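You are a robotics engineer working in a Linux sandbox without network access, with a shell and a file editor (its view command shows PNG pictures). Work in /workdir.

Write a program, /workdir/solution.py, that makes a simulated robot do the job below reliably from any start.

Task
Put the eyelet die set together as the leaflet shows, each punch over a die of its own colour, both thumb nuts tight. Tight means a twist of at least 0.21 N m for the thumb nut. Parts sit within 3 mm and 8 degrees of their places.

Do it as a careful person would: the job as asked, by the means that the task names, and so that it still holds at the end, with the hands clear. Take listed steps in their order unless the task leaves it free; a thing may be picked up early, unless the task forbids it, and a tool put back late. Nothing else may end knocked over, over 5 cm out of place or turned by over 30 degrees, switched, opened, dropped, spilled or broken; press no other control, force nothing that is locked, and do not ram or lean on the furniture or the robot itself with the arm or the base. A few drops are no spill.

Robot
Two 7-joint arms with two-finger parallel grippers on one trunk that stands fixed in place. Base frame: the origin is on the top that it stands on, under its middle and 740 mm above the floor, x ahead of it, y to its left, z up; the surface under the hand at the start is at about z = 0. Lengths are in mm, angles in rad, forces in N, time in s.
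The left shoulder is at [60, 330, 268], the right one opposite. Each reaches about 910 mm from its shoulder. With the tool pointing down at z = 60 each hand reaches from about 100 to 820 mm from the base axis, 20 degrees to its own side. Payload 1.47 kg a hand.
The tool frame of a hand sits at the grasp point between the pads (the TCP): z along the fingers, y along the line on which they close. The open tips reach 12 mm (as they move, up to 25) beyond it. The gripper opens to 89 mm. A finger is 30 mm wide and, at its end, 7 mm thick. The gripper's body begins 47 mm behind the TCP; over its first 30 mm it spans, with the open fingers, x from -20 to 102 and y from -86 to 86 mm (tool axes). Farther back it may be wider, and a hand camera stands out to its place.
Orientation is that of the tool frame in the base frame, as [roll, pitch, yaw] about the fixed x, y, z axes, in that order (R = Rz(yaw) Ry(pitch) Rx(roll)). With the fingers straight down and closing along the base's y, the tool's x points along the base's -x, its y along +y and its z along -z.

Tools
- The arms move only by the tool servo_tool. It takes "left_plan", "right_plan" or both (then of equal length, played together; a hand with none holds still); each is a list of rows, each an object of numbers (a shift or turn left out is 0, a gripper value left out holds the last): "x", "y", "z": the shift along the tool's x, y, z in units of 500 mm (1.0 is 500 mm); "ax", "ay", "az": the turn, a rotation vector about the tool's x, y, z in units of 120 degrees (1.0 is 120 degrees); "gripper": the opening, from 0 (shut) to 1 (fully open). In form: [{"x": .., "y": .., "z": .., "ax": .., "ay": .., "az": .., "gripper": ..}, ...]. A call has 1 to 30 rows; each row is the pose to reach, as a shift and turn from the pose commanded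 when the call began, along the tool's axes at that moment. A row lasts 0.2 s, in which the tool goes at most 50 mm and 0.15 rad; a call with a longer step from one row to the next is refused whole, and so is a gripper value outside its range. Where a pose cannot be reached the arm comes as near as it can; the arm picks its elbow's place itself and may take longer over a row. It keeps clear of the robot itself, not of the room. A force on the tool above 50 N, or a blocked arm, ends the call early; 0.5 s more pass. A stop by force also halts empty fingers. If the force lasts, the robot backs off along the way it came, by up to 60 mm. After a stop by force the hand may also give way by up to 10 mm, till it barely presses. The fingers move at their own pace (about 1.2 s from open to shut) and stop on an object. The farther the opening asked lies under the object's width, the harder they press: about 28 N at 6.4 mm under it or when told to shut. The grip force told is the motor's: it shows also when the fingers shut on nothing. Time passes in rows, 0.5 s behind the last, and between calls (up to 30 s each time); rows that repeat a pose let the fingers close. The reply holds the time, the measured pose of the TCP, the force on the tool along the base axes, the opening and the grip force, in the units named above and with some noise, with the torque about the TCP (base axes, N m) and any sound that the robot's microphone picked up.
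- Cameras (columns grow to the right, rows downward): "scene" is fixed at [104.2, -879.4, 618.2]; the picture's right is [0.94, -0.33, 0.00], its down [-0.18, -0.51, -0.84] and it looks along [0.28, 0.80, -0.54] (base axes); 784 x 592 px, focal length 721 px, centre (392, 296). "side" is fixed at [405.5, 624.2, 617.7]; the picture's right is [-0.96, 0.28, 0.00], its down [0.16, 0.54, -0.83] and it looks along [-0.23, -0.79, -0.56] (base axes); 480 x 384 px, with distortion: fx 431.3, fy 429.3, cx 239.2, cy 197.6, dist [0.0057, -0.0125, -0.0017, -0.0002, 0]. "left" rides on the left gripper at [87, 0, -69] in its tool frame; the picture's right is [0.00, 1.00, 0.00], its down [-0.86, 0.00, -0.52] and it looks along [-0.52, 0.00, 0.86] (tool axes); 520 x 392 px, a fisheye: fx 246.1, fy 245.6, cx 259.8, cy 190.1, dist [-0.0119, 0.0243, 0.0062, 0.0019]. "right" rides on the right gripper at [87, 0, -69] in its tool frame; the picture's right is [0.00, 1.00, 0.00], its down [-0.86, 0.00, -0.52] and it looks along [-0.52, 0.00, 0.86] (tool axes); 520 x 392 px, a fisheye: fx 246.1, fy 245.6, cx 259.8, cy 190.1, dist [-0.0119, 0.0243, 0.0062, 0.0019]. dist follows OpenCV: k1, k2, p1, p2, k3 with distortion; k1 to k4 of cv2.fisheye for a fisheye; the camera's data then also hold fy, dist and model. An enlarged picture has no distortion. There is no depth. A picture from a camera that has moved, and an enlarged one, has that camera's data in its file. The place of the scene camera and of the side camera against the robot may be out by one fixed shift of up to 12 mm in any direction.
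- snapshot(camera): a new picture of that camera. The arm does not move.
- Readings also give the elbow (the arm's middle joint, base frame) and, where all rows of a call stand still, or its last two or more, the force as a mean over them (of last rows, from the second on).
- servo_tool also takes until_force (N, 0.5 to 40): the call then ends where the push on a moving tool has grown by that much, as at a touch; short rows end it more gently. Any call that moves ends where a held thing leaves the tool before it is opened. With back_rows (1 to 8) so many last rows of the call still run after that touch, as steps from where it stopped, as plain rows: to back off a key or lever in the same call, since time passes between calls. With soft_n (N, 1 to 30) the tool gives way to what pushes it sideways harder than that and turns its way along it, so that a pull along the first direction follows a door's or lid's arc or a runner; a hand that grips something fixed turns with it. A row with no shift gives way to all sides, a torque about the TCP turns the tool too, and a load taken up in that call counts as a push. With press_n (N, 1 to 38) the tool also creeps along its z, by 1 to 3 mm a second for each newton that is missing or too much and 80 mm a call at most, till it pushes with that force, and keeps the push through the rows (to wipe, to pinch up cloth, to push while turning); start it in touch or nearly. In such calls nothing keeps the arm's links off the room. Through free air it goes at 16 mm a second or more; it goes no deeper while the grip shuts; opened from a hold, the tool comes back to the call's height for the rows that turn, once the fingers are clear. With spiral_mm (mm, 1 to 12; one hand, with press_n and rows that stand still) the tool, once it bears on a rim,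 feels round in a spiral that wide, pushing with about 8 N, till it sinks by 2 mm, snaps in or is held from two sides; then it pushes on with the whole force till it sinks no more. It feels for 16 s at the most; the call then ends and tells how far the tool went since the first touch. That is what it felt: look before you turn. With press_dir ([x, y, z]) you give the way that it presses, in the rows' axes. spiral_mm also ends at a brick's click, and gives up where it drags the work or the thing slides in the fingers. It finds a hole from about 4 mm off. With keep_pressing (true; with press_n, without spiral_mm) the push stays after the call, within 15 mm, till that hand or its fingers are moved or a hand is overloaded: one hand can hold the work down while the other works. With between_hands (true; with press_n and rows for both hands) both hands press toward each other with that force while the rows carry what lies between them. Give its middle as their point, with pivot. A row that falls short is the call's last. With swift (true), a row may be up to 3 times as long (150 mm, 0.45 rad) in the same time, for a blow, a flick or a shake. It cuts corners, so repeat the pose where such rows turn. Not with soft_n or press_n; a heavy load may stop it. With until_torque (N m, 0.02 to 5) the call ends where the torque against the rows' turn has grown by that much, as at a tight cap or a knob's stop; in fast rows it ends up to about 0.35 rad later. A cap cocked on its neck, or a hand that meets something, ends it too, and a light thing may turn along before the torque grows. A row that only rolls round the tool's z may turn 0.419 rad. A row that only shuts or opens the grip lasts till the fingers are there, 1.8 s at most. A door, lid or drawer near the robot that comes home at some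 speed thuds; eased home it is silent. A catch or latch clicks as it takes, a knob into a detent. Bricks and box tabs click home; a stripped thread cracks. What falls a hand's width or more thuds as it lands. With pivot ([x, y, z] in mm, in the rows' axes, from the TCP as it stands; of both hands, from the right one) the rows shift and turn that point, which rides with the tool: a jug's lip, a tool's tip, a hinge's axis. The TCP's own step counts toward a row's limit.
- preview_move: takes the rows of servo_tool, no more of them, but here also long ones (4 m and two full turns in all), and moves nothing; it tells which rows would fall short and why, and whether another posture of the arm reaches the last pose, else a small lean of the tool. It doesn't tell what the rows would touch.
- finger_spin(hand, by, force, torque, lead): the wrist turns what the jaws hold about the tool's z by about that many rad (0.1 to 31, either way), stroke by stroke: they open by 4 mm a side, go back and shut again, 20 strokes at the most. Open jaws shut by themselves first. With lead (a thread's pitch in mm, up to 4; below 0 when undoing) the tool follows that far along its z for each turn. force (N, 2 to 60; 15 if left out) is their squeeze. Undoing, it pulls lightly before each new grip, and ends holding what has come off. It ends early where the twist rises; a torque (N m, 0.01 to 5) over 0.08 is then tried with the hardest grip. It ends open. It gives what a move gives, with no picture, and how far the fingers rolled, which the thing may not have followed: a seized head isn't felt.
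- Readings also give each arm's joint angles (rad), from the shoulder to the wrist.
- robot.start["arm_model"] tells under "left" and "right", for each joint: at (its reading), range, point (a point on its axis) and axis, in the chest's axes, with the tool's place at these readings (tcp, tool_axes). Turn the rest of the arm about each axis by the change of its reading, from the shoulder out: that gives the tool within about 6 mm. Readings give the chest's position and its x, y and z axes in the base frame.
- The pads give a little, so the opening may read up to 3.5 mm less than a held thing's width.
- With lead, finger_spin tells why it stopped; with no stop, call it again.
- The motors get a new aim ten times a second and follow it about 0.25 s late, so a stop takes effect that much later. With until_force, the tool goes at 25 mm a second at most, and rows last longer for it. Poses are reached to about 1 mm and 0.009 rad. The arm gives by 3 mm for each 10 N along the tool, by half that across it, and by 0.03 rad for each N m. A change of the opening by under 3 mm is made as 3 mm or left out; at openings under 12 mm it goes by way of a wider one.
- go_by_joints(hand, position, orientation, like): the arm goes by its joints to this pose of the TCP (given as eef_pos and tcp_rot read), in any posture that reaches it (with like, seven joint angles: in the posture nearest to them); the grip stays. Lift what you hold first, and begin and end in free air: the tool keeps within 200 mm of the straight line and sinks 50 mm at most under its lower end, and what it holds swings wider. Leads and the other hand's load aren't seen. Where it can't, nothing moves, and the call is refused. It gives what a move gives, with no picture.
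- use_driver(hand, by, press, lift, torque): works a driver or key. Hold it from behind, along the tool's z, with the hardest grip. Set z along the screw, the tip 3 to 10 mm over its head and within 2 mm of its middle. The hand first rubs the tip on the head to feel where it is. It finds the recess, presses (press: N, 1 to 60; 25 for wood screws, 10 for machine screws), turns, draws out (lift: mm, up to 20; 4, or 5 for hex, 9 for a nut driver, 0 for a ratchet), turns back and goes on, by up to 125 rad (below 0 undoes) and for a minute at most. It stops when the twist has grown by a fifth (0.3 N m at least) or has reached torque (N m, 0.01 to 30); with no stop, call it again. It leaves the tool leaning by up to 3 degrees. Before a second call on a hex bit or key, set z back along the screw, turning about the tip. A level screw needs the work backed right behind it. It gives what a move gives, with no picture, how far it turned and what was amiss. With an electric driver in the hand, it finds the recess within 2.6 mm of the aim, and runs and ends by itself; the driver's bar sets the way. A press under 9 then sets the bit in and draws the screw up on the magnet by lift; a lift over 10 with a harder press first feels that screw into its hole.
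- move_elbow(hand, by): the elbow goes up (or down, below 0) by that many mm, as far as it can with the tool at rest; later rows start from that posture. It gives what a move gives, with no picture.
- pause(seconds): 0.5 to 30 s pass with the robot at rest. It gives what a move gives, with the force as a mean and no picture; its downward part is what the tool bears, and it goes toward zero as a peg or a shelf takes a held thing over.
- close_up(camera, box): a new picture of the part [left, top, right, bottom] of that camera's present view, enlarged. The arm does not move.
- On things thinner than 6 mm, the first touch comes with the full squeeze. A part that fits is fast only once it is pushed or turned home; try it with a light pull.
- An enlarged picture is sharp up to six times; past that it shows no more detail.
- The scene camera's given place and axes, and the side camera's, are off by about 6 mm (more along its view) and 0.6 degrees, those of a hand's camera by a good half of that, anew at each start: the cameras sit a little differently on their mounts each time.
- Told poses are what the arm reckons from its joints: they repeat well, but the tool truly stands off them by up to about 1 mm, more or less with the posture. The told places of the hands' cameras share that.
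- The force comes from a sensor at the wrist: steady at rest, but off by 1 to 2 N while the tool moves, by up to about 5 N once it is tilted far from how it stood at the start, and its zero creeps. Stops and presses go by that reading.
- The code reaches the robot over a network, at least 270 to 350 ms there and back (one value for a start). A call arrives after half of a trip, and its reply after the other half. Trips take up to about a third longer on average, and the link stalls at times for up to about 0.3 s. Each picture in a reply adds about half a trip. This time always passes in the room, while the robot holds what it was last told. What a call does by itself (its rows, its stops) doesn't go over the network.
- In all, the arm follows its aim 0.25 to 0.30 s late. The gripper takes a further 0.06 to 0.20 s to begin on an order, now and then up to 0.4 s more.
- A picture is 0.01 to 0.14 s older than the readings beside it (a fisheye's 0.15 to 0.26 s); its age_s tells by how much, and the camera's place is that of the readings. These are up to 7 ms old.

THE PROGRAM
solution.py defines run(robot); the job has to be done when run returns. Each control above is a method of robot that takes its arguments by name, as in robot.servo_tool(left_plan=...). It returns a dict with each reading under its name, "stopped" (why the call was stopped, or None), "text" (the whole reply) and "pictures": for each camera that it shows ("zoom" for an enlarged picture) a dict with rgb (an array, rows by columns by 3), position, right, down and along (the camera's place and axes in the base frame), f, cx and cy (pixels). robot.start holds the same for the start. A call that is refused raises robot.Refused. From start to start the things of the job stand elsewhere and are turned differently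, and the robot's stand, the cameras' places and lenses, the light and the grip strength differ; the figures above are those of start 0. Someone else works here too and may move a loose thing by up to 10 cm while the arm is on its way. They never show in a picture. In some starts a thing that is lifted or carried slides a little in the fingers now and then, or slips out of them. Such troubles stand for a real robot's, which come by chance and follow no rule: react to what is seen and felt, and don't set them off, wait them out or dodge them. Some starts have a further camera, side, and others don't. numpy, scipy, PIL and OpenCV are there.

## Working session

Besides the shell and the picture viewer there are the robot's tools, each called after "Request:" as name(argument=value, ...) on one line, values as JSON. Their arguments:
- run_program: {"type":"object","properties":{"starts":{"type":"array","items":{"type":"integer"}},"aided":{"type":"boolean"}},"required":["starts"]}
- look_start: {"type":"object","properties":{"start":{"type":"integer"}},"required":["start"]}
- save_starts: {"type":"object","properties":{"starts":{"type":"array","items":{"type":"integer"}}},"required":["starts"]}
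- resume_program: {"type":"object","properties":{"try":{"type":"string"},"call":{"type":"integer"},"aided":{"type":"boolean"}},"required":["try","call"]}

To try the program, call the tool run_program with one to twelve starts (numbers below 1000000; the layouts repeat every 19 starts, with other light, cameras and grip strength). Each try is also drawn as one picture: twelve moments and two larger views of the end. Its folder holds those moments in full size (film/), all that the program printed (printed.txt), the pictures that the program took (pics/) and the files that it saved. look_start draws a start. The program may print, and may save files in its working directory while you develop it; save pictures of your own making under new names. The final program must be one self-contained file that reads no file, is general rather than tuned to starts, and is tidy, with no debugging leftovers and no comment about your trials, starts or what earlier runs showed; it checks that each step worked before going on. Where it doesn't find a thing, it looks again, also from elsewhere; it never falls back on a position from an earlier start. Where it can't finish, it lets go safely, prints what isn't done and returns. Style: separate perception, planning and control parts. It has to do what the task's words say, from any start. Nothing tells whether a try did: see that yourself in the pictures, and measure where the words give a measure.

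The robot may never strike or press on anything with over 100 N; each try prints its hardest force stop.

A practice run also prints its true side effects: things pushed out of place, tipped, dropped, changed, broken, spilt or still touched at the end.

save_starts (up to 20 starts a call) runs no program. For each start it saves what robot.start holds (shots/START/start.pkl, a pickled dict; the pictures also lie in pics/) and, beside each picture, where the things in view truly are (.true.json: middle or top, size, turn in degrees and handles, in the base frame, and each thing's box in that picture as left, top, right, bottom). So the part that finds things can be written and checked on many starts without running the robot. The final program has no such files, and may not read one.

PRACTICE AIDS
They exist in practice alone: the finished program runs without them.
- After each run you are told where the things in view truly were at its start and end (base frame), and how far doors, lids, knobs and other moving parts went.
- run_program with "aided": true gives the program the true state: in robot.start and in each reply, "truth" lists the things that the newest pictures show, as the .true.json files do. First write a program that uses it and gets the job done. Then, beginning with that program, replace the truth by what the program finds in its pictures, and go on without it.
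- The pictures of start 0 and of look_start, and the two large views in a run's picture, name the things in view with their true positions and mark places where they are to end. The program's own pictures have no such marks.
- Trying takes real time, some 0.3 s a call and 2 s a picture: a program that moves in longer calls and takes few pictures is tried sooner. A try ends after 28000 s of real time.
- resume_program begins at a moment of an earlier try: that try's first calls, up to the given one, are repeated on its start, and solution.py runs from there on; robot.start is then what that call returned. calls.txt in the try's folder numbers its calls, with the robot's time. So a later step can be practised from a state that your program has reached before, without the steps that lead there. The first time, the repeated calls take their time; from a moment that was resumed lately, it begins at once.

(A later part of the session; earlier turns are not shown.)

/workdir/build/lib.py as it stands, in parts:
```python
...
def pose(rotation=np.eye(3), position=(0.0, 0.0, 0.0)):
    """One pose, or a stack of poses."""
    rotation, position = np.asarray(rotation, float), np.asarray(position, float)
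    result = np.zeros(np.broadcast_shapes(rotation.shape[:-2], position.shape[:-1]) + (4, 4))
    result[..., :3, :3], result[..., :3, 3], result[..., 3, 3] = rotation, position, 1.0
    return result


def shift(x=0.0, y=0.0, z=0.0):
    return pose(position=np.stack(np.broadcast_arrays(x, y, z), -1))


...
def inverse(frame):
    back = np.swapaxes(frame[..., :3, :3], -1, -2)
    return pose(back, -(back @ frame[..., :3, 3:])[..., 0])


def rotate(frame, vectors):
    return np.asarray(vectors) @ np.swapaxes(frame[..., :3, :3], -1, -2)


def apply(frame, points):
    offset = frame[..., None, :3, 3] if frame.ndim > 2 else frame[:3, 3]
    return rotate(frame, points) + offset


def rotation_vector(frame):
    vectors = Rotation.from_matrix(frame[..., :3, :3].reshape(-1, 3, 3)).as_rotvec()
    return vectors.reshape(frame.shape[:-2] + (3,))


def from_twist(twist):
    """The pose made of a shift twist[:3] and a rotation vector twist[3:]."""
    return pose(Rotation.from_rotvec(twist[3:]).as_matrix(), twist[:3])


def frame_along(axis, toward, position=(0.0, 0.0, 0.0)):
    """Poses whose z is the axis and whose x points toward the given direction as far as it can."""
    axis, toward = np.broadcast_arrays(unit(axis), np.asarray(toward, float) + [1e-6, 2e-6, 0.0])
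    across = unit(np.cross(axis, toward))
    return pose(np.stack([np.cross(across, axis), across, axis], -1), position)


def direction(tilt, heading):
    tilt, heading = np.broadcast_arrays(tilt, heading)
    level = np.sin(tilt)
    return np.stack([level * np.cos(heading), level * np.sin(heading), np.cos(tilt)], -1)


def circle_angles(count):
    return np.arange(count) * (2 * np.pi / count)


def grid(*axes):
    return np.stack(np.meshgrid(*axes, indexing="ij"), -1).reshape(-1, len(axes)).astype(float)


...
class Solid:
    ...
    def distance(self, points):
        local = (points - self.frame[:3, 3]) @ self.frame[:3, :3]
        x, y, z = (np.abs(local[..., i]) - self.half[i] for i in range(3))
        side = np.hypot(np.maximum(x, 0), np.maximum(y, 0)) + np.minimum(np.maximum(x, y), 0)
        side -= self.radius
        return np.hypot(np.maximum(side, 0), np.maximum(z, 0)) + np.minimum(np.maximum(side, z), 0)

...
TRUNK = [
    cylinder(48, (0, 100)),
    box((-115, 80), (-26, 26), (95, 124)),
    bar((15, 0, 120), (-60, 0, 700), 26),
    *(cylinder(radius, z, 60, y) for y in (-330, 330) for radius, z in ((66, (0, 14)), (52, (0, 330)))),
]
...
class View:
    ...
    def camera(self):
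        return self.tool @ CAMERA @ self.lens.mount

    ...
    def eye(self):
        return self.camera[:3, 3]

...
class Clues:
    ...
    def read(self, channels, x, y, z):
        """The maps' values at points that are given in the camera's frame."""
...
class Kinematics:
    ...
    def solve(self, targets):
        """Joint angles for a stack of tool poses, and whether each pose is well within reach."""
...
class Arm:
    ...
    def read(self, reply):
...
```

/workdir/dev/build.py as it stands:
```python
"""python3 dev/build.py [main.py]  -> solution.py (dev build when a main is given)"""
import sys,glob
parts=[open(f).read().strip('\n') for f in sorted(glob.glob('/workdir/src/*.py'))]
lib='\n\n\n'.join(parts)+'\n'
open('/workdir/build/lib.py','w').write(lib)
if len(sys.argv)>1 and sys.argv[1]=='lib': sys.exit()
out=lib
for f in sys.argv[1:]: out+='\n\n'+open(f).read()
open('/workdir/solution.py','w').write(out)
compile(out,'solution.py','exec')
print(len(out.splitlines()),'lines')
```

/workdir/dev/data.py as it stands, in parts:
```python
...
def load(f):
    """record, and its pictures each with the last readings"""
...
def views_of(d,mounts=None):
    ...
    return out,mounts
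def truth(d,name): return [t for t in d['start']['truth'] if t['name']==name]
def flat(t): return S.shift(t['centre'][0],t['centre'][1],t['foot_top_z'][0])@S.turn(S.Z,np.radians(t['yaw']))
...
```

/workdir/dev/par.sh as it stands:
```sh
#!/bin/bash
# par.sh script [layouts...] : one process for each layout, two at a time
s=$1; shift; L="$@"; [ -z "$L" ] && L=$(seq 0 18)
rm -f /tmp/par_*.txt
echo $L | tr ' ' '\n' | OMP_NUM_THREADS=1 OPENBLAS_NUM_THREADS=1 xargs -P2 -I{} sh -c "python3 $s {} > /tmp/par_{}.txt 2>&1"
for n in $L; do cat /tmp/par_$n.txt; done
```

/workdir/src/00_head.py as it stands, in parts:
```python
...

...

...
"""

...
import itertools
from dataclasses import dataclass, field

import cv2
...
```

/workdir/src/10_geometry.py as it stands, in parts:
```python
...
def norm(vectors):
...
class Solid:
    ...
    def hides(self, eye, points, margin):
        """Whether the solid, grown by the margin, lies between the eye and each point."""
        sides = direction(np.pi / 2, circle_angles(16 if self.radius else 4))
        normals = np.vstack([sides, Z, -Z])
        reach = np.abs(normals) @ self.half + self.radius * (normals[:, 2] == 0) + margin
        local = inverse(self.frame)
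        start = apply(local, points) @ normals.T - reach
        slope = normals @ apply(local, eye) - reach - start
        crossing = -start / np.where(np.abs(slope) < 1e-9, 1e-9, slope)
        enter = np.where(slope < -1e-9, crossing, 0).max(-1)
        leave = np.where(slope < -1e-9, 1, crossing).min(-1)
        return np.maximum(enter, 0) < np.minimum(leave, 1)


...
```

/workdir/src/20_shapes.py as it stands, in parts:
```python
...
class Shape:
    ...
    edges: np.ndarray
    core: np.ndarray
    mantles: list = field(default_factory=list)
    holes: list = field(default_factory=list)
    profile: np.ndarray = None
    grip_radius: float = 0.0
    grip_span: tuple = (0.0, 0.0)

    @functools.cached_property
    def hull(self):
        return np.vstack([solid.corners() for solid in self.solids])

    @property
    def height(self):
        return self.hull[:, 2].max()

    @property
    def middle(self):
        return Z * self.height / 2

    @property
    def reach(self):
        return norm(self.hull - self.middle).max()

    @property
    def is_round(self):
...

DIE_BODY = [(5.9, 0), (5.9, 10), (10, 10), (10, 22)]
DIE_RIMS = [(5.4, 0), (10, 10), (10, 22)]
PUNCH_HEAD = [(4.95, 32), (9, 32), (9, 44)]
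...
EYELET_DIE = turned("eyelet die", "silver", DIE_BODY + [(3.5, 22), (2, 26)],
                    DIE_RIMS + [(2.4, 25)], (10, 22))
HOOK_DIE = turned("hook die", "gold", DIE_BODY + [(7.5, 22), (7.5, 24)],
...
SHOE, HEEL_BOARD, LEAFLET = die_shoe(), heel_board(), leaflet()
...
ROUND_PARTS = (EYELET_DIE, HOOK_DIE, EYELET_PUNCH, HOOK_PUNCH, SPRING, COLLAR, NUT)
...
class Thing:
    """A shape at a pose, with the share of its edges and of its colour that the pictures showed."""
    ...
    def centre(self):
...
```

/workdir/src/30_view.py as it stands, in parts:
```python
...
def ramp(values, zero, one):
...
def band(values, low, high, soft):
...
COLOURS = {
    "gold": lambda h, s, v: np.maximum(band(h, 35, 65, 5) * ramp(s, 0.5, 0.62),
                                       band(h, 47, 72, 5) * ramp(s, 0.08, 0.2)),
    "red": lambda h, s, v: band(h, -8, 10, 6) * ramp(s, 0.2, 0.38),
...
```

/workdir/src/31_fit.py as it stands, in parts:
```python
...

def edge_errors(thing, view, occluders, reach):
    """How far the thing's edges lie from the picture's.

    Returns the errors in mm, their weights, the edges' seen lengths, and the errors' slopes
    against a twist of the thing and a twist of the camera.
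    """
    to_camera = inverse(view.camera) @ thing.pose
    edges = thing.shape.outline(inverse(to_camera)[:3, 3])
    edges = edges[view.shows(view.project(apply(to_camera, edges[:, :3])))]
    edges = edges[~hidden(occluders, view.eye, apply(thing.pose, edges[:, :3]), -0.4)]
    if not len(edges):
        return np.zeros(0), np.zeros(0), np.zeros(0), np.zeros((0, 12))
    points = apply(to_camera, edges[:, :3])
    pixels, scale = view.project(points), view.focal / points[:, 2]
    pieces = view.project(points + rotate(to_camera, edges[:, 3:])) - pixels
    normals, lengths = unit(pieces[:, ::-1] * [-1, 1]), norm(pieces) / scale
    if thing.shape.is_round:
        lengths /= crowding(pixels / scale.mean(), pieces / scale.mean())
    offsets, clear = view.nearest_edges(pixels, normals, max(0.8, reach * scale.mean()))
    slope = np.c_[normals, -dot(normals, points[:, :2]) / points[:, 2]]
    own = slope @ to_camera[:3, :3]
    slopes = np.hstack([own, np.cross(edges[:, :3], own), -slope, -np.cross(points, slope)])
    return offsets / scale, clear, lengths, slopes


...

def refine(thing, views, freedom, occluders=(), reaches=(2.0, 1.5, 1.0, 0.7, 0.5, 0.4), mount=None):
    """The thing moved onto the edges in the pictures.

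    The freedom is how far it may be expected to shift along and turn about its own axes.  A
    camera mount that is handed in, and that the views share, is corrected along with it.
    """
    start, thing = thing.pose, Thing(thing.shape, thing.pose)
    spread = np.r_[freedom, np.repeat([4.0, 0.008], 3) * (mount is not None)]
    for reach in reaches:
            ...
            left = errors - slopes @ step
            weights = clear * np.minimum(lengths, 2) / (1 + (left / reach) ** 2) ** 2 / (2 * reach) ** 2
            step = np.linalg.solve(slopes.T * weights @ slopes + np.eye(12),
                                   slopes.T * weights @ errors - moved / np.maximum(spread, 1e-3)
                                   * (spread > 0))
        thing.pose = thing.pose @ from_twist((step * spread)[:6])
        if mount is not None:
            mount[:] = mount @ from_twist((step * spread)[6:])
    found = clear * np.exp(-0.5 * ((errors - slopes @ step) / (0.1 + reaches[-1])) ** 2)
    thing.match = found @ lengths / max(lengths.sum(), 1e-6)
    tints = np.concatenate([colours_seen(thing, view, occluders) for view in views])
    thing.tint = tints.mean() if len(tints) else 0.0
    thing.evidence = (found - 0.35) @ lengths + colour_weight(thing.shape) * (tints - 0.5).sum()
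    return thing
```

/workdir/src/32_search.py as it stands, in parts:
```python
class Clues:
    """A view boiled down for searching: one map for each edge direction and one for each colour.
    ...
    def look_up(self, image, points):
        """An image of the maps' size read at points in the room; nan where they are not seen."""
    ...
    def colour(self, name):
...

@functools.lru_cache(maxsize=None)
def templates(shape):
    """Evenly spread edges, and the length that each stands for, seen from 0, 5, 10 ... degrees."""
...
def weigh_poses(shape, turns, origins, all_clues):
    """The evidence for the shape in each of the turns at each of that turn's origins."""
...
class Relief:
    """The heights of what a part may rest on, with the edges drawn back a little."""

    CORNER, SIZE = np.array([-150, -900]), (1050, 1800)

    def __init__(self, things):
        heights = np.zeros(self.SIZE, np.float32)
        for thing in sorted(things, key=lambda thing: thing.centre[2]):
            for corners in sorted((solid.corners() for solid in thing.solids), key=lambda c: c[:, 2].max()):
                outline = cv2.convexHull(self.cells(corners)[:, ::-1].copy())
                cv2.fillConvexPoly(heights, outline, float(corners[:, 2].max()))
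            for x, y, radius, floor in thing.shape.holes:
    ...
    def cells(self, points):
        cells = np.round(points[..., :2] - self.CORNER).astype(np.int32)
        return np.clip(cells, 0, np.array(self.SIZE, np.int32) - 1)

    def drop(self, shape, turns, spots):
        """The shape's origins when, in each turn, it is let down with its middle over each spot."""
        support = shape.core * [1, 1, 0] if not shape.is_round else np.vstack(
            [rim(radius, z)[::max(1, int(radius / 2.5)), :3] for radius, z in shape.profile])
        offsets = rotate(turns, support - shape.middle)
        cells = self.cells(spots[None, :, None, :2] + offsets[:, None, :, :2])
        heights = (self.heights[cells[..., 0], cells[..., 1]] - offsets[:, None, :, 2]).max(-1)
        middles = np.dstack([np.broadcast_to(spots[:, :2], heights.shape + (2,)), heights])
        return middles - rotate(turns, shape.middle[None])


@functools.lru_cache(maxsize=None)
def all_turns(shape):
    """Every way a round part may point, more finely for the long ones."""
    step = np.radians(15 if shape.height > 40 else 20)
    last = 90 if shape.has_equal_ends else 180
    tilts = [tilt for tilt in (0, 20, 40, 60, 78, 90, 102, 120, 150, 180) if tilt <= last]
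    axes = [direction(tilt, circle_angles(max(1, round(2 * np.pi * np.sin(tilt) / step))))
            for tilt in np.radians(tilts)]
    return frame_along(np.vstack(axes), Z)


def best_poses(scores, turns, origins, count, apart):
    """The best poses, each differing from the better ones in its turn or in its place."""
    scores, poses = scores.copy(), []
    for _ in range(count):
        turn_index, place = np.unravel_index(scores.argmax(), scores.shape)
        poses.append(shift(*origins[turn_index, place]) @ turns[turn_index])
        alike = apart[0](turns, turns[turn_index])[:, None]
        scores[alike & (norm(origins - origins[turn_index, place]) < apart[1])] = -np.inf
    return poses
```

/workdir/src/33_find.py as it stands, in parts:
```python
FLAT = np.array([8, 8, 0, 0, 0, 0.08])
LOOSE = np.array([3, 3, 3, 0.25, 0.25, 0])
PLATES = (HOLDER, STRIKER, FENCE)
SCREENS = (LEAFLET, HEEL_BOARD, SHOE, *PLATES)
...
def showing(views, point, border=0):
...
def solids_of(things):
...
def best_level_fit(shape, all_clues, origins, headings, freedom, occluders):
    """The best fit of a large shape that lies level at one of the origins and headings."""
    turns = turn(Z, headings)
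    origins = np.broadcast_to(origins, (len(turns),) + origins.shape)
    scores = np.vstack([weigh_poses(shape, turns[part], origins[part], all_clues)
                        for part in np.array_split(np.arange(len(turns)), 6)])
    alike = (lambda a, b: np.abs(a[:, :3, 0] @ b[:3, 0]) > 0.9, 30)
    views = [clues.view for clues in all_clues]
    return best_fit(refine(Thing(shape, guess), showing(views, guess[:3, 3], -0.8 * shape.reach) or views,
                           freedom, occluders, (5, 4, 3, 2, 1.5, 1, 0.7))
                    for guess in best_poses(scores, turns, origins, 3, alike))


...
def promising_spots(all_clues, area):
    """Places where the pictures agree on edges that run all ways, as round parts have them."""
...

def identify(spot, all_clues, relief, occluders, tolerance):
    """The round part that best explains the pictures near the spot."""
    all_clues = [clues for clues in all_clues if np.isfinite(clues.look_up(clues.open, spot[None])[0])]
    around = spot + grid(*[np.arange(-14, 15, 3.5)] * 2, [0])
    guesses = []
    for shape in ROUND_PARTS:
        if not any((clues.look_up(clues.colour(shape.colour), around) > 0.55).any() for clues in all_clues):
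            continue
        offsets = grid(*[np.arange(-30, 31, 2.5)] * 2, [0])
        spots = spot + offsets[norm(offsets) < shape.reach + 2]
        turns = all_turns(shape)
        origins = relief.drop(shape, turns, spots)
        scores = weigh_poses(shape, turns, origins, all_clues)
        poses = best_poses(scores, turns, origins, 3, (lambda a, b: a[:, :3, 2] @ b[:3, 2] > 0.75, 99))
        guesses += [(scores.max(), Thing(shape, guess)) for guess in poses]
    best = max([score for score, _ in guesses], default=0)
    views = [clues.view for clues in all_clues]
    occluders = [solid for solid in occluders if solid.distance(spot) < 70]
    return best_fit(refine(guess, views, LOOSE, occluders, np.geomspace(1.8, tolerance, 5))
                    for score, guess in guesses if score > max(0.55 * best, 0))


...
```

View /workdir/view/m.png

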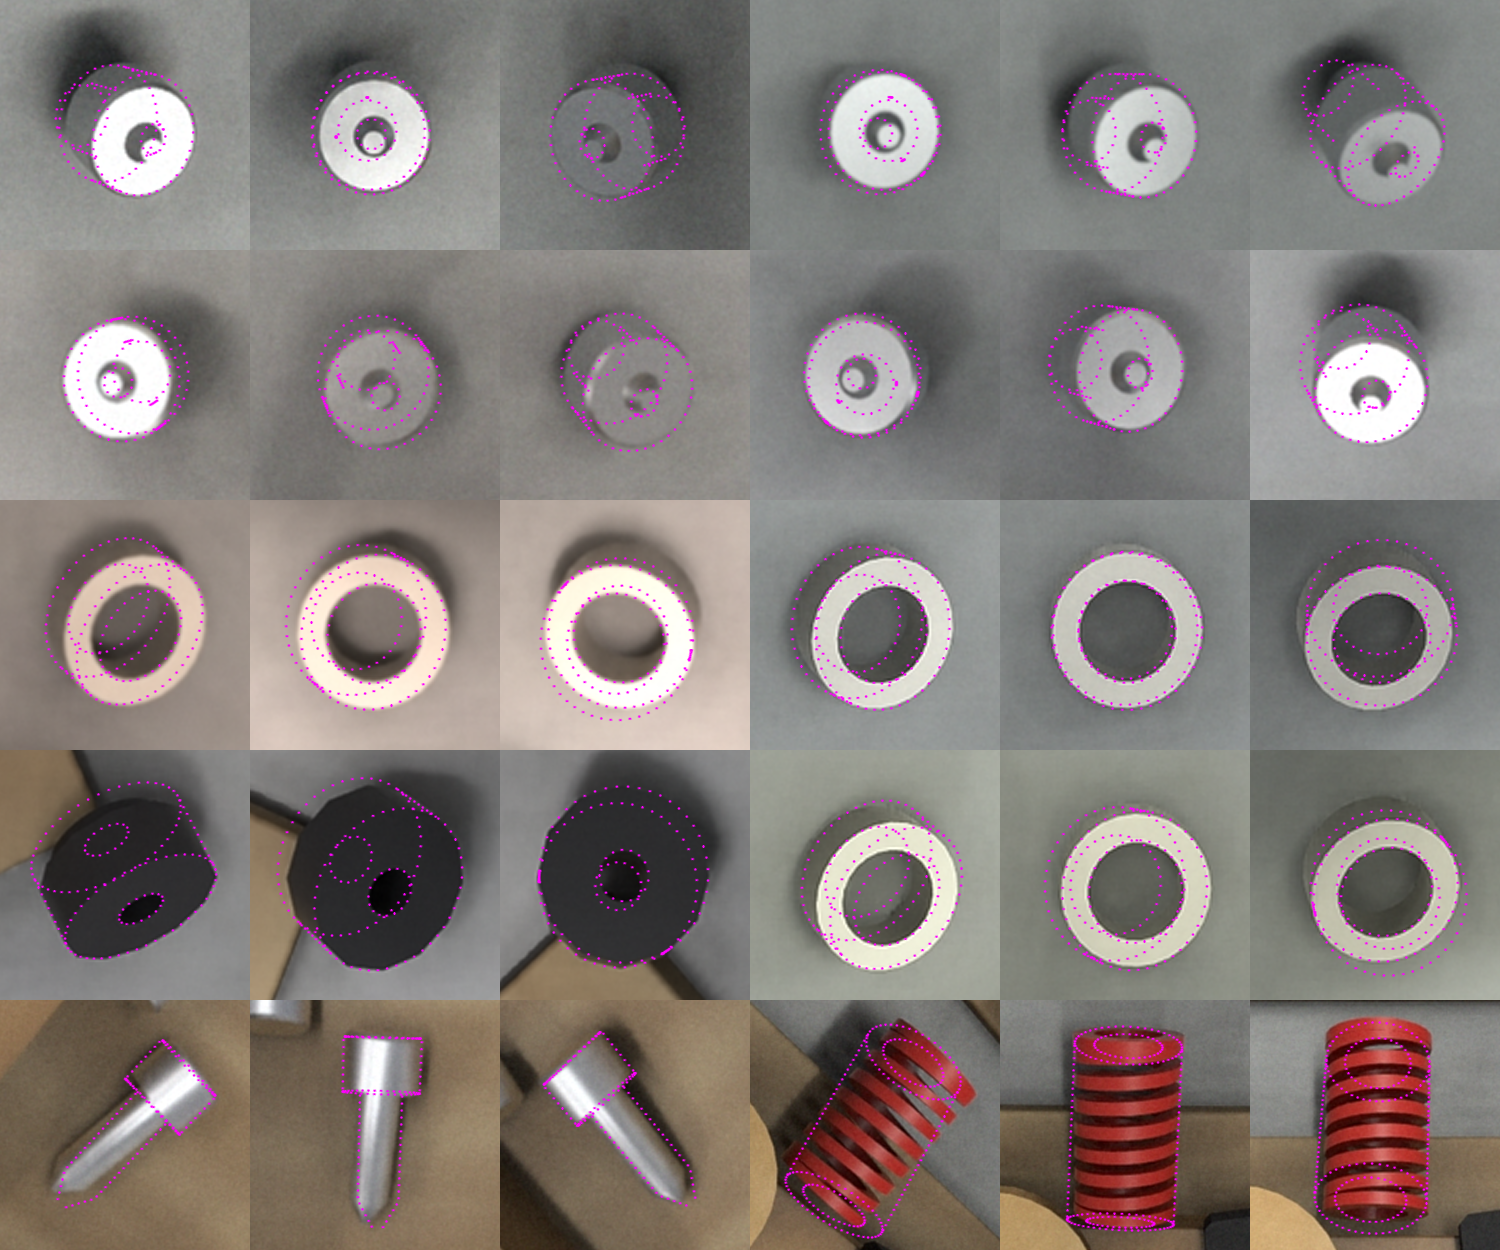

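```bash
cd /workdir; python3 - <<'E'
p='src/10_geometry.py'; s=open(p).read()
s=s.replace("self.radius * (normals[:, 2] == 0) + margin","self.radius * norm(normals[:, :2]) + margin")
open(p,'w').write(s)
p='src/20_shapes.py'; s=open(p).read()
s=s.replace("DIE_RIMS + [(2.4, 25)]","DIE_RIMS + [(3.5, 22), (1.9, 26)]").replace("(10, 10), (10, 22)]\nPUNCH_HEAD","(10, 10), (9.7, 22)]\nPUNCH_HEAD")
open(p,'w').write(s)
p='src/30_view.py'; s=open(p).read()
s=s.replace("""    "gold": lambda h, s, v: np.maximum(band(h, 35, 65, 5) * ramp(s, 0.5, 0.62),
                                       band(h, 47, 72, 5) * ramp(s, 0.08, 0.2)),""","""    "gold": lambda h, s, v: np.max([band(h, 35, 65, 5) * ramp(s, 0.5, 0.62), 0.5 * ramp(v, 1.3, 1.45),
                                    band(h, 47, 72, 5) * ramp(s, 0.08, 0.2)], 0),""")
open(p,'w').write(s)
E
grep -n "DIE_RIMS =" src/20_shapes.py; python3 dev/build.py lib; cd dev; ./par.sh t_close.py 0 1 2 5 6 7 8 11 14 15 16 18
```

```text
122:DIE_RIMS = [(5.4, 0), (10, 10), (9.7, 22)]
0 24s
    collar[166. 116.   5.] tilt0 -> ccol(166,117) m0.78 t0.8 e256 tilt 4 d[-0.41  1.08  3.15] v3
    eyelet punch[218. 187.   7.] tilt81 -> epun(218,188) m0.58 t0.6 e107 tilt 79 d[0.45 1.15 3.63] v3
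    spring[420. 157.  31.] tilt0 -> sspr(417,158) m0.79 t1.0 e319 tilt 1 d[-2.57  0.58  2.66] v3
    eyelet punch[460. 109.   7.] tilt81 -> epun(458,110) m0.75 t0.6 e172 tilt 81 d[-1.72  1.2   3.2 ] v3
    collar[507.  84.   5.] tilt0 -> ccol(505,86) m0.83 t0.8 e280 tilt 1 d[-2.12  1.61  2.67] v3
    thumb nut[571.  86.   9.] tilt0 -> tnut(571,87) m0.63 t1.0 e205 tilt 5 d[-0.16  0.76  0.95] v3
1 17s
    eyelet punch[368.  31.  16.] tilt81 -> epun(369,29) m0.49 t0.6 e60 tilt 86 d[ 0.56 -2.31  0.1 ] v3
2 21s
    spring[291. 216.  22.] tilt89 -> sspr(291,217) m0.51 t0.9 e142 tilt 80 d[0.3  1.24 3.16] v3
5 22s
    hook punch[476.  33.  22.] tilt0 -> hpun(479,33) m0.85 t0.8 e181 tilt 2 d[ 2.68 -0.36 -0.28] v3
    hook die[485. -85.  11.] tilt0 -> hdie(487,-85) m0.77 t0.8 e256 tilt 1 d[ 2.15 -0.35  1.06] v3
6 18s
    hook die[261. -34.  20.] tilt0 -> hdie(262,-33) m0.76 t1.0 e248 tilt 1 d[0.56 1.45 1.82] v3
    eyelet punch[ 384. -120.    7.] tilt81 -> epun(385,-119) m0.66 t0.6 e140 tilt 83 d[1.25 1.07 2.57] v3
    hook die[403. -16.  20.] tilt0 -> hdie(404,-15) m0.70 t1.0 e246 tilt 1 d[1.5  1.11 1.99] v3
    thumb nut[449. -71.  13.] tilt0 -> tnut(449,-70) m0.67 t1.0 e216 tilt 36 d[-0.2   0.85  0.98] v3
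    eyelet die[ 485. -116.   13.] tilt0 -> edie(487,-116) m0.72 t0.6 e145 tilt 3 d[1.89 0.28 1.33] v3
    collar[485.  61.   5.] tilt0 -> ccol(487,62) m0.87 t0.9 e317 tilt 0 d[1.59 0.6  1.45] v3
7 23s

8 19s
    eyelet die[104.  51.  13.] tilt0 -> edie(105,50) m0.58 t0.6 e100 tilt 14 d[ 0.53 -0.96 -1.23] v3
11 19s
    eyelet die[182.  44.  13.] tilt0 -> edie(183,45) m0.62 t0.6 e114 tilt 11 d[1.29 1.07 1.18] v3
    hook punch[191. 290.  22.] tilt0 -> hpun(216,271) m0.75 t1.0 e245 tilt 84 d[ 25.23 -18.97 -14.43] v3
14 18s

15 19s

16 21s

18 20s
    eyelet punch[413. -63.   7.] tilt81 -> hpun(427,-30) m0.77 t0.9 e179 tilt 1 d[13.57 33.49 15.17] v3
```

```bash
cd /workdir; python3 - <<'E'
p='src/31_fit.py'; s=open(p).read()
s=s.replace("def edge_errors(thing, view, occluders, reach):","def edge_errors(thing, view, occluders, reach, pivot):")
s=s.replace("against a twist of the thing and a twist of the camera.","against a twist of the thing about the pivot and against a twist of the camera.")
s=s.replace("""    own = slope @ to_camera[:3, :3]
    slopes = np.hstack([own, np.cross(edges[:, :3], own), -slope, -np.cross(points, slope)])
""","""    to_pivot = inverse(pivot) @ view.camera
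    own = rotate(to_pivot, slope)
    slopes = np.hstack([own, np.cross(apply(to_pivot, points), own), -slope, -np.cross(points, slope)])
""")
old=s[s.index("def refine"):s.index("    found = clear *")]
new='''def refine(thing, views, freedom, occluders, reaches, pivot=None, mount=None):
    """The thing moved onto the edges in the pictures, looking less far for them each time.

    The freedom is how far it may be expected to shift along and turn about the pivot's axes, by
    default the base's axes at its centre.  A camera mount that is handed in, and that the views
    share, is corrected along with it.
    """
    thing = Thing(thing.shape, thing.pose)
    pivot = pose(position=thing.centre) if pivot is None else pivot
    spread = np.r_[freedom, np.repeat([4.0, 0.008], 3) * (mount is not None)]
    moved = np.zeros(12)
    if mount is not None:
        moved[6:] = np.r_[mount[:3, 3], rotation_vector(mount)] / spread[6:]
    for reach in reaches:
        errors, clear, lengths, slopes = map(
            np.concatenate, zip(*(edge_errors(thing, view, occluders, reach, pivot) for view in views)))
        slopes *= spread
        step = np.zeros(12)
        for _ in range(3):
            left = errors - slopes @ step
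            weights = clear * np.minimum(lengths, 2) / (1 + (left / reach) ** 2) ** 2 / (2 * reach) ** 2
            step = np.linalg.solve(slopes.T * weights @ slopes + np.eye(12),
                                   slopes.T * weights @ errors - moved)
        moved += step
        thing.pose = pivot @ from_twist((step * spread)[:6]) @ inverse(pivot) @ thing.pose
        if mount is not None:
            mount[:] = mount @ from_twist((step * spread)[6:])
'''
s=s.replace(old,new)
open(p,'w').write(s)

p='src/20_shapes.py'; s=open(p).read()
s=s.replace('''    @property
    def height(self):''','''    @functools.cached_property
    def skin(self):
        """Points all over the sides of a round part."""
        rings = np.vstack([np.linspace(a, b, int(abs(b[1] - a[1]) / 7) + 2)
                           for a, b in zip(self.profile, self.profile[1:])])
        return np.vstack([radius * direction(np.pi / 2, circle_angles(2 * int(radius / 2 + 2))) + z * Z
                          for radius, z in np.unique(rings, axis=0)])

    @functools.cached_property
    def height(self):''')
s=s.replace('''    @property
    def reach(self):''','''    @functools.cached_property
    def reach(self):''')
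open(p,'w').write(s)

p='src/32_search.py'; s=open(p).read()
old=s[s.index("    def drop("):s.index("@functools.lru_cache(maxsize=None)\ndef all_turns")]
new='''    def drop(self, shape, turns, spots):
        """The part's origins when, in each turn, it is let down with its middle over each spot."""
        offsets = rotate(turns, shape.skin - shape.middle)
        cells = self.cells(spots[None, :, None, :2].astype(np.float32)
                           + offsets[:, None, :, :2].astype(np.float32))
        heights = (self.heights[cells[..., 0], cells[..., 1]] - offsets[:, None, :, 2]).max(-1)
        middles = np.dstack([np.broadcast_to(spots[:, :2], heights.shape + (2,)), heights])
        return middles - rotate(turns, shape.middle[None])

    def settle(self, part):
        """The pose that the round part tips into from where it is."""
        axis = part.pose[:3, 2]
        tilts = np.radians(np.arange(181))
        turns = frame_along(direction(tilts, np.arctan2(axis[1], axis[0])), Z)
        origins = self.drop(part.shape, turns, part.centre[None])[:, 0]
        heights = (origins + rotate(turns, part.shape.middle[None])[:, 0])[:, 2]
        now = np.arccos(np.clip(axis[2], -1, 1))
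        rests = np.flatnonzero((heights == ndimage.minimum_filter1d(heights, 9)) | (np.sin(tilts) < 1e-6))
        best = rests[np.argmin(np.abs(tilts[rests] - now))]
        return shift(*origins[best]) @ turns[best]


'''
s=s.replace(old,new)
s=s.replace("cells = np.round(points[..., :2] - self.CORNER).astype(np.int32)","cells = (points[..., :2] - self.CORNER + 0.5).astype(np.int32)").replace("np.array([-150, -900]), (1050","np.float32([-150, -900]), (1050")
open(p,'w').write(s)

p='src/33_find.py'; s=open(p).read()
old=s[s.index("def identify"):]
new='''def guesses_near(spot, all_clues, relief):
    """Round parts, each with its score, that would explain the pictures near the spot."""
    all_clues = [clues for clues in all_clues if np.isfinite(clues.look_up(clues.open, spot[None])[0])]
    around = spot + grid(*[np.arange(-14, 15, 3.5)] * 2, [0])
    offsets = grid(*[np.arange(-30, 31, 2.5)] * 2, [0])
    alike = (lambda a, b: a[:, :3, 2] @ b[:3, 2] > 0.75, 15)
    for shape in ROUND_PARTS:
        if any((clues.look_up(clues.colour(shape.colour), around) > 0.45).any() for clues in all_clues):
            turns = all_turns(shape)
            origins = relief.drop(shape, turns, spot + offsets[norm(offsets) < shape.reach + 2])
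            scores = weigh_poses(shape, turns, origins, all_clues)
            for score, guess in best_poses(scores, turns, origins, 4, alike):
                yield Thing(shape, guess, evidence=score)


def sinks_into(part, solids):
    return any(solid.distance(apply(part.pose, part.shape.core)).min() < 0 for solid in solids)


def at_rest(part, views, relief, occluders):
    """The part moved to where it would rest, unless the pictures speak against that."""
    rested = part
    for _ in range(2):
        rested = refine(Thing(part.shape, relief.settle(rested)), views, ROLLING, occluders, (1.5, 1, 0.7))
    agrees = norm(rested.centre - part.centre) < 6 and rested.pose[:3, 2] @ part.pose[:3, 2] > 0.93
    return replace(part, pose=rested.pose) if agrees else part


def find_round_parts(views, area, standing, tolerance):
    """All that looks like a round part in the area, among the things known to stand there."""
    screens = TRUNK + solids_of(thing for thing in standing if thing.shape in SCREENS)
    all_clues = [Clues(view, 1, standing, screens) for view in views]
    relief, occluders = Relief(standing), TRUNK + solids_of(standing)
    walls = TRUNK + solids_of(thing for thing in standing if thing.shape is LEAFLET)
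    guesses = [guess for spot in promising_spots(all_clues, area)
               if min(solid.distance(spot * [1, 1, 0.2]) for solid in walls) > 3
               for guess in guesses_near(spot, all_clues, relief)]
    tried, fits, parts = [], [], []
    for guess in sorted(guesses, key=lambda guess: -guess.evidence):
        rivals = [other for other in tried if norm(other.centre - guess.centre) < 14]
        repeated = any(other.shape is guess.shape and np.abs(other.pose - guess.pose).max() < 0.1
                       for other in rivals)
        if not repeated and guess.evidence > max([-25] + [other.evidence * 0.7 - 30 for other in rivals]):
            tried.append(guess)
    for guess in tried:
        near = [solid for solid in occluders if solid.distance(guess.centre) < 70]
        seen = showing(views, guess.centre, -10) or views
        fits.append((refine(guess, seen, LOOSE, near, np.geomspace(1.8, tolerance, 5)), seen, near))
    for part, seen, near in sorted(fits, key=lambda fit: -fit[0].evidence):
        if part.evidence > 15 and not sinks_into(part, walls + solids_of(parts)):
            parts.append(at_rest(part, seen, relief, near))
    return parts
'''
s=s.replace(old,new)
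s=s.replace("LOOSE = np.array([3, 3, 3, 0.25, 0.25, 0])","ROLLING = np.array([3, 3, 0, 0, 0, 0.2])\nLOOSE = np.array([3, 3, 3, 0.25, 0.25, 0.25])")
s=s.replace("for guess in best_poses(scores, turns, origins, 3, alike))","for _, guess in best_poses(scores, turns, origins, 3, alike))")
open(p,'w').write(s)
p='src/32_search.py'; s=open(p).read()
s=s.replace("poses.append(shift(*origins[turn_index, place]) @ turns[turn_index])","poses.append((scores.max(), shift(*origins[turn_index, place]) @ turns[turn_index]))")
s=s.replace('"""The best poses, each differing','"""The best scores and poses, each differing')
open(p,'w').write(s)
p='src/00_head.py'; s=open(p).read()
s=s.replace("import dataclass, field","import dataclass, field, replace")
open(p,'w').write(s)
E
python3 dev/build.py lib; cat dev/t_calib.py
```

```text
from data import *
import time
out={}
for n in range(19):
    d=load(n); row=[]
    for told in (False,True):
        V,M=views_of(d)
        for v in V: v.use_told=told
        T=S.Thing(S.SHOE,flat(truth(d,'die shoe')[0]))
        for side in('right','left'):
            vs=[v for v in V if v.tag=='calib' and v.side==side]
            R=S.refine(T,vs,[10,10,0,0,0,.1],reaches=(4,3,3,2,2,1.5,1,.7,.5,.4,.4),mount=M[side])
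            per=np.array([(S.inverse(R.pose)@S.refine(R,[v],[3,3,0,0,0,.02],reaches=(.7,.5,.4)).pose)[:2,3] for v in vs])
            row.append(f"{side[0]} m{R.match:.2f} d{(R.pose-T.pose)[:2,3]} rms{np.sqrt((per**2).sum(1).mean()):.2f}"+(f" {M[side][:3,3].round(1)}{np.degrees(S.rotation_vector(M[side]))}" if not told else ''))
        if not told: out[n]=M
    print(n,' | '.join(row))
pickle.dump(out,open('/workdir/build/mounts.pkl','wb'))
```

```bash
cd /workdir/dev; cat > t_calib.py <<'E'
from data import *
old=pickle.load(open('/workdir/build/mounts.pkl','rb')); out={}
for n in range(19):
    d=load(n); row=[]; V,M=views_of(d)
    T=S.Thing(S.SHOE,flat(truth(d,'die shoe')[0]))
    for side in('right','left'):
        vs=[v for v in V if v.tag=='calib' and v.side==side]
        R=S.refine(T,vs,[10,10,0,0,0,.1],S.TRUNK,(4,3,3,2,2,1.5,1,.7,.5,.4,.4),mount=M[side])
        row.append(f"{side[0]}{len(vs)} m{R.match:.2f} d{(R.pose-T.pose)[:2,3].round(1)} {M[side][:3,3].round(1)} ch{(M[side]-old[n][side])[:3,3].round(1)}")
    out[n]=M
    print(n,' | '.join(row))
pickle.dump(out,open('/workdir/build/mounts.pkl','wb'))
E
python3 t_calib.py;  ./par.sh t_close.py 0 1 2 5 6 7 8 11 14 15 16 18
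```

```text
0 r5 m0.73 d[0.1 0.2] [ 3.1  2.7 -7.5] ch[-0.  0. -0.] | l5 m0.74 d[-0.9  1.4] [ 1.9 -0.3  2.2] ch[ 0. -0.  0.]
1 r5 m0.63 d[ 0.1 -0.5] [ 0.  -2.7 -5.9] ch[-0.  0.  0.] | l5 m0.57 d[-0.8  0.1] [-1.6  1.2  2. ] ch[-0.  0. -0.]
2 r4 m0.73 d[-0.1 -0.7] [-0.5 -0.8  4.8] ch[-0.  0. -0.] | l4 m0.69 d[ 0.6 -0.2] [ 1.5 -0.6  2.2] ch[-0.  0.  0.]
3 r5 m0.69 d[0.2 0. ] [ 0.6 -0.3  3.7] ch[0. 0. 0.] | l4 m0.68 d[-0.2 -0.5] [ 2.6  0.8 -2.9] ch[ 0. -0.  0.]
4 r5 m0.80 d[-0.6 -0. ] [-0.2  1.8  3.8] ch[0. 0. 0.] | l5 m0.69 d[0.3 0.2] [-0.2  0.8  6.5] ch[ 0. -0. -0.]
5 r4 m0.83 d[0.  0.9] [-0.6  2.6 -0.9] ch[-0.  0. -0.] | l4 m0.81 d[-0.1 -0. ] [-1.1 -1.2 -1.8] ch[0. 0. 0.]
6 r5 m0.70 d[1.6 0.3] [ 1.2 -1.9  8.9] ch[-0. -0.  0.] | l4 m0.79 d[0.2 0.5] [-3.1  0.4  2.6] ch[ 0. -0. -0.]
7 r5 m0.69 d[0.3 0.6] [-0.1  0.4  2.2] ch[ 0. -0.  0.] | l5 m0.74 d[-0.6  0.7] [ 1.7  3.8 -6. ] ch[-0.  0.  0.]
8 r5 m0.79 d[0.1 0.3] [-3.5 -0.  -5.1] ch[-0. -0.  0.] | l5 m0.79 d[0.3 0.2] [ 3.5 -3.8 -3.8] ch[ 0. -0. -0.]
9 r5 m0.70 d[ 0.3 -0. ] [1.5 0.8 4.2] ch[ 0.  0. -0.] | l4 m0.63 d[-0.2 -0.5] [-1.3  0.7  2.5] ch[ 0. -0. -0.]
10 r5 m0.78 d[ 0.  -0.7] [0.1 1.7 6.1] ch[ 0.  0. -0.] | l5 m0.81 d[0.1 0.1] [ 0.3  0.4 -8.6] ch[-0.  0.  0.]
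11 r5 m0.69 d[-0.1 -0.7] [-3.7 -4.1 -1. ] ch[-0.  0. -0.] | l5 m0.76 d[-0.5 -0.3] [-0.3  4.5  1.5] ch[-0.  0.  0.]
12 r5 m0.73 d[-0.6  0.1] [0.4 0.2 3.9] ch[-0.  0. -0.] | l5 m0.68 d[-0.3  0.4] [ 4.4 -0.3  0.1] ch[-0. -0.  0.]
13 r5 m0.81 d[ 0.8 -0.5] [-2.9 -1.1  2. ] ch[-0.  0.  0.] | l5 m0.73 d[ 0.9 -1. ] [ 0.6 -1.6  0.3] ch[ 0.  0. -0.]
14 r5 m0.69 d[-0.3  0.7] [ 2.2  1.2 -6.1] ch[-0.  0.  0.] | l4 m0.78 d[-0.3  1.9] [-0.3 -2.7  4.3] ch[ 0. -0.  0.]
15 r5 m0.65 d[ 0.2 -0.5] [0.1 1.2 0.2] ch[-0.  0. -0.] | l4 m0.75 d[ 0.5 -0.4] [ 3.4 -0.7  6. ] ch[-0.  0.  0.]
16 r5 m0.69 d[-0.7 -0.6] [ 0.3  0.5 -2.8] ch[ 0.  0. -0.] | l4 m0.69 d[-0.3 -0.4] [1.3 1.5 9.7] ch[-0.  0. -0.]
17 r5 m0.72 d[ 0.1 -0.8] [3.5 0.4 5.7] ch[ 0.1 -0.  -0. ] | l5 m0.80 d[ 0.3 -0.1] [ 1.4  3.  -0.3] ch[ 0. -0.  0.]
18 r5 m0.79 d[ 0.2 -0.4] [-0.2  1.6  5.6] ch[ 0. -0. -0.] | l5 m0.77 d[ 1.2 -0.3] [4.8 2.2 3.3] ch[-0. -0. -0.]
0 31s
    collar[166. 116.   5.] tilt0 -> ccol(165,118) m0.78 t0.8 e256 tilt 0 d[-0.78  2.2  -0.  ] v3
    eyelet punch[218. 187.   7.] tilt81 -> epun(219,189) m0.59 t0.6 e109 tilt 81 d[0.64 2.41 0.32] v3
    spring[420. 157.  31.] tilt0 -> sspr(417,158) m0.79 t1.0 e319 tilt 0 d[-2.71  0.67  0.  ] v3
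    eyelet punch[460. 109.   7.] tilt81 -> epun(458,110) m0.76 t0.6 e172 tilt 81 d[-1.84  1.33  0.32] v3
    collar[507.  84.   5.] tilt0 -> ccol(505,86) m0.83 t0.8 e281 tilt 0 d[-2.3   1.93 -0.  ] v3
1 21s
    collar[338. 133.  11.] tilt33 -> ccol(338,133) m0.80 t0.7 e252 tilt 24 d[-0.44  0.13 -1.14] v3
2 27s
    spring[291. 216.  22.] tilt89 -> sspr(291,217) m0.41 t0.9 e99 tilt 44 d[0.22 1.04 3.2 ] v3
5 27s
    hook die[485. -85.  11.] tilt0 -> hdie(487,-85) m0.77 t0.8 e257 tilt 0 d[ 2.07 -0.32  1.  ] v3
6 22s
    thumb nut[449. -71.  13.] tilt0 -> tnut(449,-71) m0.67 t1.0 e216 tilt 20 d[-0.34  0.03 -0.82] v3
7 27s

8 24s

11 26s

14 24s

15 26s

16 23s
    collar[244. 184.  11.] tilt29 -> ccol(244,184) m0.90 t0.7 e302 tilt 24 d[ 0.17  0.2  -1.14] v3
18 28s
    collar[171. 195.  10.] tilt27 -> ccol(171,195) m0.87 t0.8 e286 tilt 21 d[ 0.27 -0.43 -0.64] v3
    eyelet die[347. 306.  13.] tilt164 -> edie(348,305) m0.77 t0.6 e169 tilt 153 d[ 1.27 -1.04 -0.44] v3
```

```bash
cd /workdir; grep -l finger_spin runs/0*/calls.txt; for f in $(grep -l finger_spin runs/0*/calls.txt); do echo == $f; cut -c1-330 $(dirname $f)/printed.txt | tail -n 22; done | cut -c1-330 | tail -n 70
```

```text
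runs/014_start4/calls.txt
runs/015_start4/calls.txt
runs/016_start4/calls.txt
== runs/014_start4/calls.txt
grip 0.00: t=379.3 stop=None p=[356.2, 85.5, 57.2] F=[-0.2, 0.0, -0.2] M=[0.01, -0.03, 0.0] gap=0.0 gf=18.1 
up: t=381.1 stop=None p=[355.7, 85.6, 211.0] F=[-0.3, -0.1, -0.1] M=[0.02, -0.05, 0.01] gap=0.0 gf=17.9 
goj t 383.6 None [ 0.54 -0.57  0.    2.67  0.    1.04 -0.16] [0.532, -0.571, 0.007, 2.67, 0.005, 1.038, -0.161] [-0.4 -0.6  0.1]
z0 148.2243090408641
touch: t=388.0 stop=stopped in row 1 (right hand): the force on the tool changed by as much as was asked; the commanded pose now lies on the row's line, as far along as the tool got p=[315.0, -176.8, 144.9] F=[0.0, -0.1, 0.5] M=[0.01, 0.01, 0.01] gap=0.0 gf=18.0 ["stopped in row 1 (right hand): the force on the tool changed by a
spin: t=390.9 stop=the jaws are shut, and hold nothing p=[315.4, -176.3, 144.8] F=[-0.3, -0.3, 0.1] M=[0.05, -0.05, 0.01] gap=0.0 gf=17.9 ['fingers rolled: 0.0', 'strokes: 0', 'stopped: the jaws are shut, and hold nothing']
les: [-0.644, -0.597, -0.021, 2.37, -0.01, 1.368, 0.038]
left_elbow: [-37.1, 257.8, 540.0]
right_eef_pos: [315.4, -176.3, 144.8]
right_tcp_rot: [3.14, 0.002, 0.7]
right_ft_force: [-0.3, -0.3, 0.1]
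right_mean force: [-0.13, -0.25, 0.01]
right_moment: [0.05, -0.05, 0.01]
right_finger_gap: 0.0
right_finger_force: 17.9
right_joint angles: [0.531, -0.485, 0.014, 2.752, 0.007, 0.876, -0.162]
right_elbow: [-17.9, -374.9, 552.1]
chest position: [-0.2, -0.0, 268.1]
chest axes: [[1.0, 0.0, 0.0], [0.0, 1.0, 0.0], [0.0, 0.0, 1.0]]
fingers rolled: 0.0
strokes: 0
stopped: the jaws are shut, and hold nothing
== runs/015_start4/calls.txt
goj t 395.1 None [0.83 0.66 0.   1.21 0.   1.26 0.01] [0.817, 0.668, 0.03, 1.204, -0.019, 1.272, 0.021] [-0.8  0.5  0.1]
grip 0.51: t=397.0 stop=None p=[495.0, 150.5, 190.3] F=[-0.1, -0.1, 0.3] M=[0.02, -0.01, 0.01] gap=44.9 gf=0.0 
down: t=400.6 stop=None p=[495.7, 150.5, 26.6] F=[-0.3, 0.1, 0.1] M=[-0.01, -0.05, 0.01] gap=44.5 gf=0.0 
grip 0.00: t=402.9 stop=None p=[495.7, 150.4, 26.8] F=[-0.3, 0.2, 0.1] M=[-0.05, -0.07, 0.01] gap=28.9 gf=22.7 
up: t=404.7 stop=None p=[495.1, 150.7, 190.7] F=[-0.3, -0.1, -0.7] M=[0.02, -0.04, 0.01] gap=28.9 gf=23.0 
goj t 408.1 None [ 0.54 -0.57  0.    2.67  0.    1.04 -0.16] [0.534, -0.569, 0.009, 2.67, 0.003, 1.038, -0.161] [-0.3  0.1 -0.1]
z0 147.2243090408641
touch: t=412.6 stop=stopped in row 1 (right hand): the force on the tool changed by as much as was asked; the commanded pose now lies on the row's line, as far along as the tool got p=[315.1, -176.4, 142.0] F=[0.1, 0.3, 0.5] M=[-0.03, -0.05, 0.01] gap=28.9 gf=22.9 ["stopped in row 1 (right hand): the force on the tool changed by
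spin: t=478.2 stop=None p=[315.4, -176.2, 138.4] F=[-0.2, 0.0, 0.0] M=[0.0, -0.04, 0.0] gap=44.5 gf=0.0 ['fingers rolled: 19.373', 'strokes: 7']
[3.138, 0.005, -2.976] [-0.262, -0.668, 0.812, 2.737, 0.574, 0.977, 3.061]
spin: t=541.2 stop=None p=[314.8, -176.2, 135.2] F=[-0.1, 0.3, 0.3] M=[-0.05, -0.02, 0.01] gap=44.5 gf=0.1 ['fingers rolled: 15.708', 'strokes: 6']
[-3.133, -0.004, -2.983] [-0.281, -0.661, 0.838, 2.733, 0.574, 0.977, 3.074]
spin: t=603.0 stop=None p=[315.7, -176.1, 131.5] F=[-0.1, 0.0, -0.3] M=[0.0, 0.0, 0.0] gap=44.5 gf=0.0 ['fingers rolled: 9.076', 'strokes: 6']
[3.142, -0.002, -1.575] [-0.002, -0.527, 0.565, 2.759, 0.358, 0.873, 1.838]
spin: t=664.6 stop=None p=[316.1, -176.2, 128.3] F=[-0.6, -0.3, 0.3] M=[0.04, -0.08, 0.0] gap=43.7 gf=0.2 ['fingers rolled: 13.963', 'strokes: 5']
[3.136, -0.012, -2.951] [-0.267, -0.614, 0.822, 2.738, 0.559, 0.942, 3.049]
['stopped', 'text', 't', 'chest position', 'chest axes', 'fingers rolled', 'strokes', 'pictures']
== runs/016_start4/calls.txt
spin: t=729.1 stop=the twist at the wrist rose to the torque asked for p=[315.6, -176.2, 127.2] F=[-0.5, 0.2, 0.4] M=[-0.02, -0.07, 0.0] gap=44.9 gf=0.0 ['fingers rolled: 7.645', 'strokes: 6', 'stopped: the twist at the wrist rose to the torque asked for']
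73.69722175598145 [-3.141, 0.004, -0.698] [0.15, -0.478, 0.408, 2.773, 0.255, 0.831, 1.04]
```

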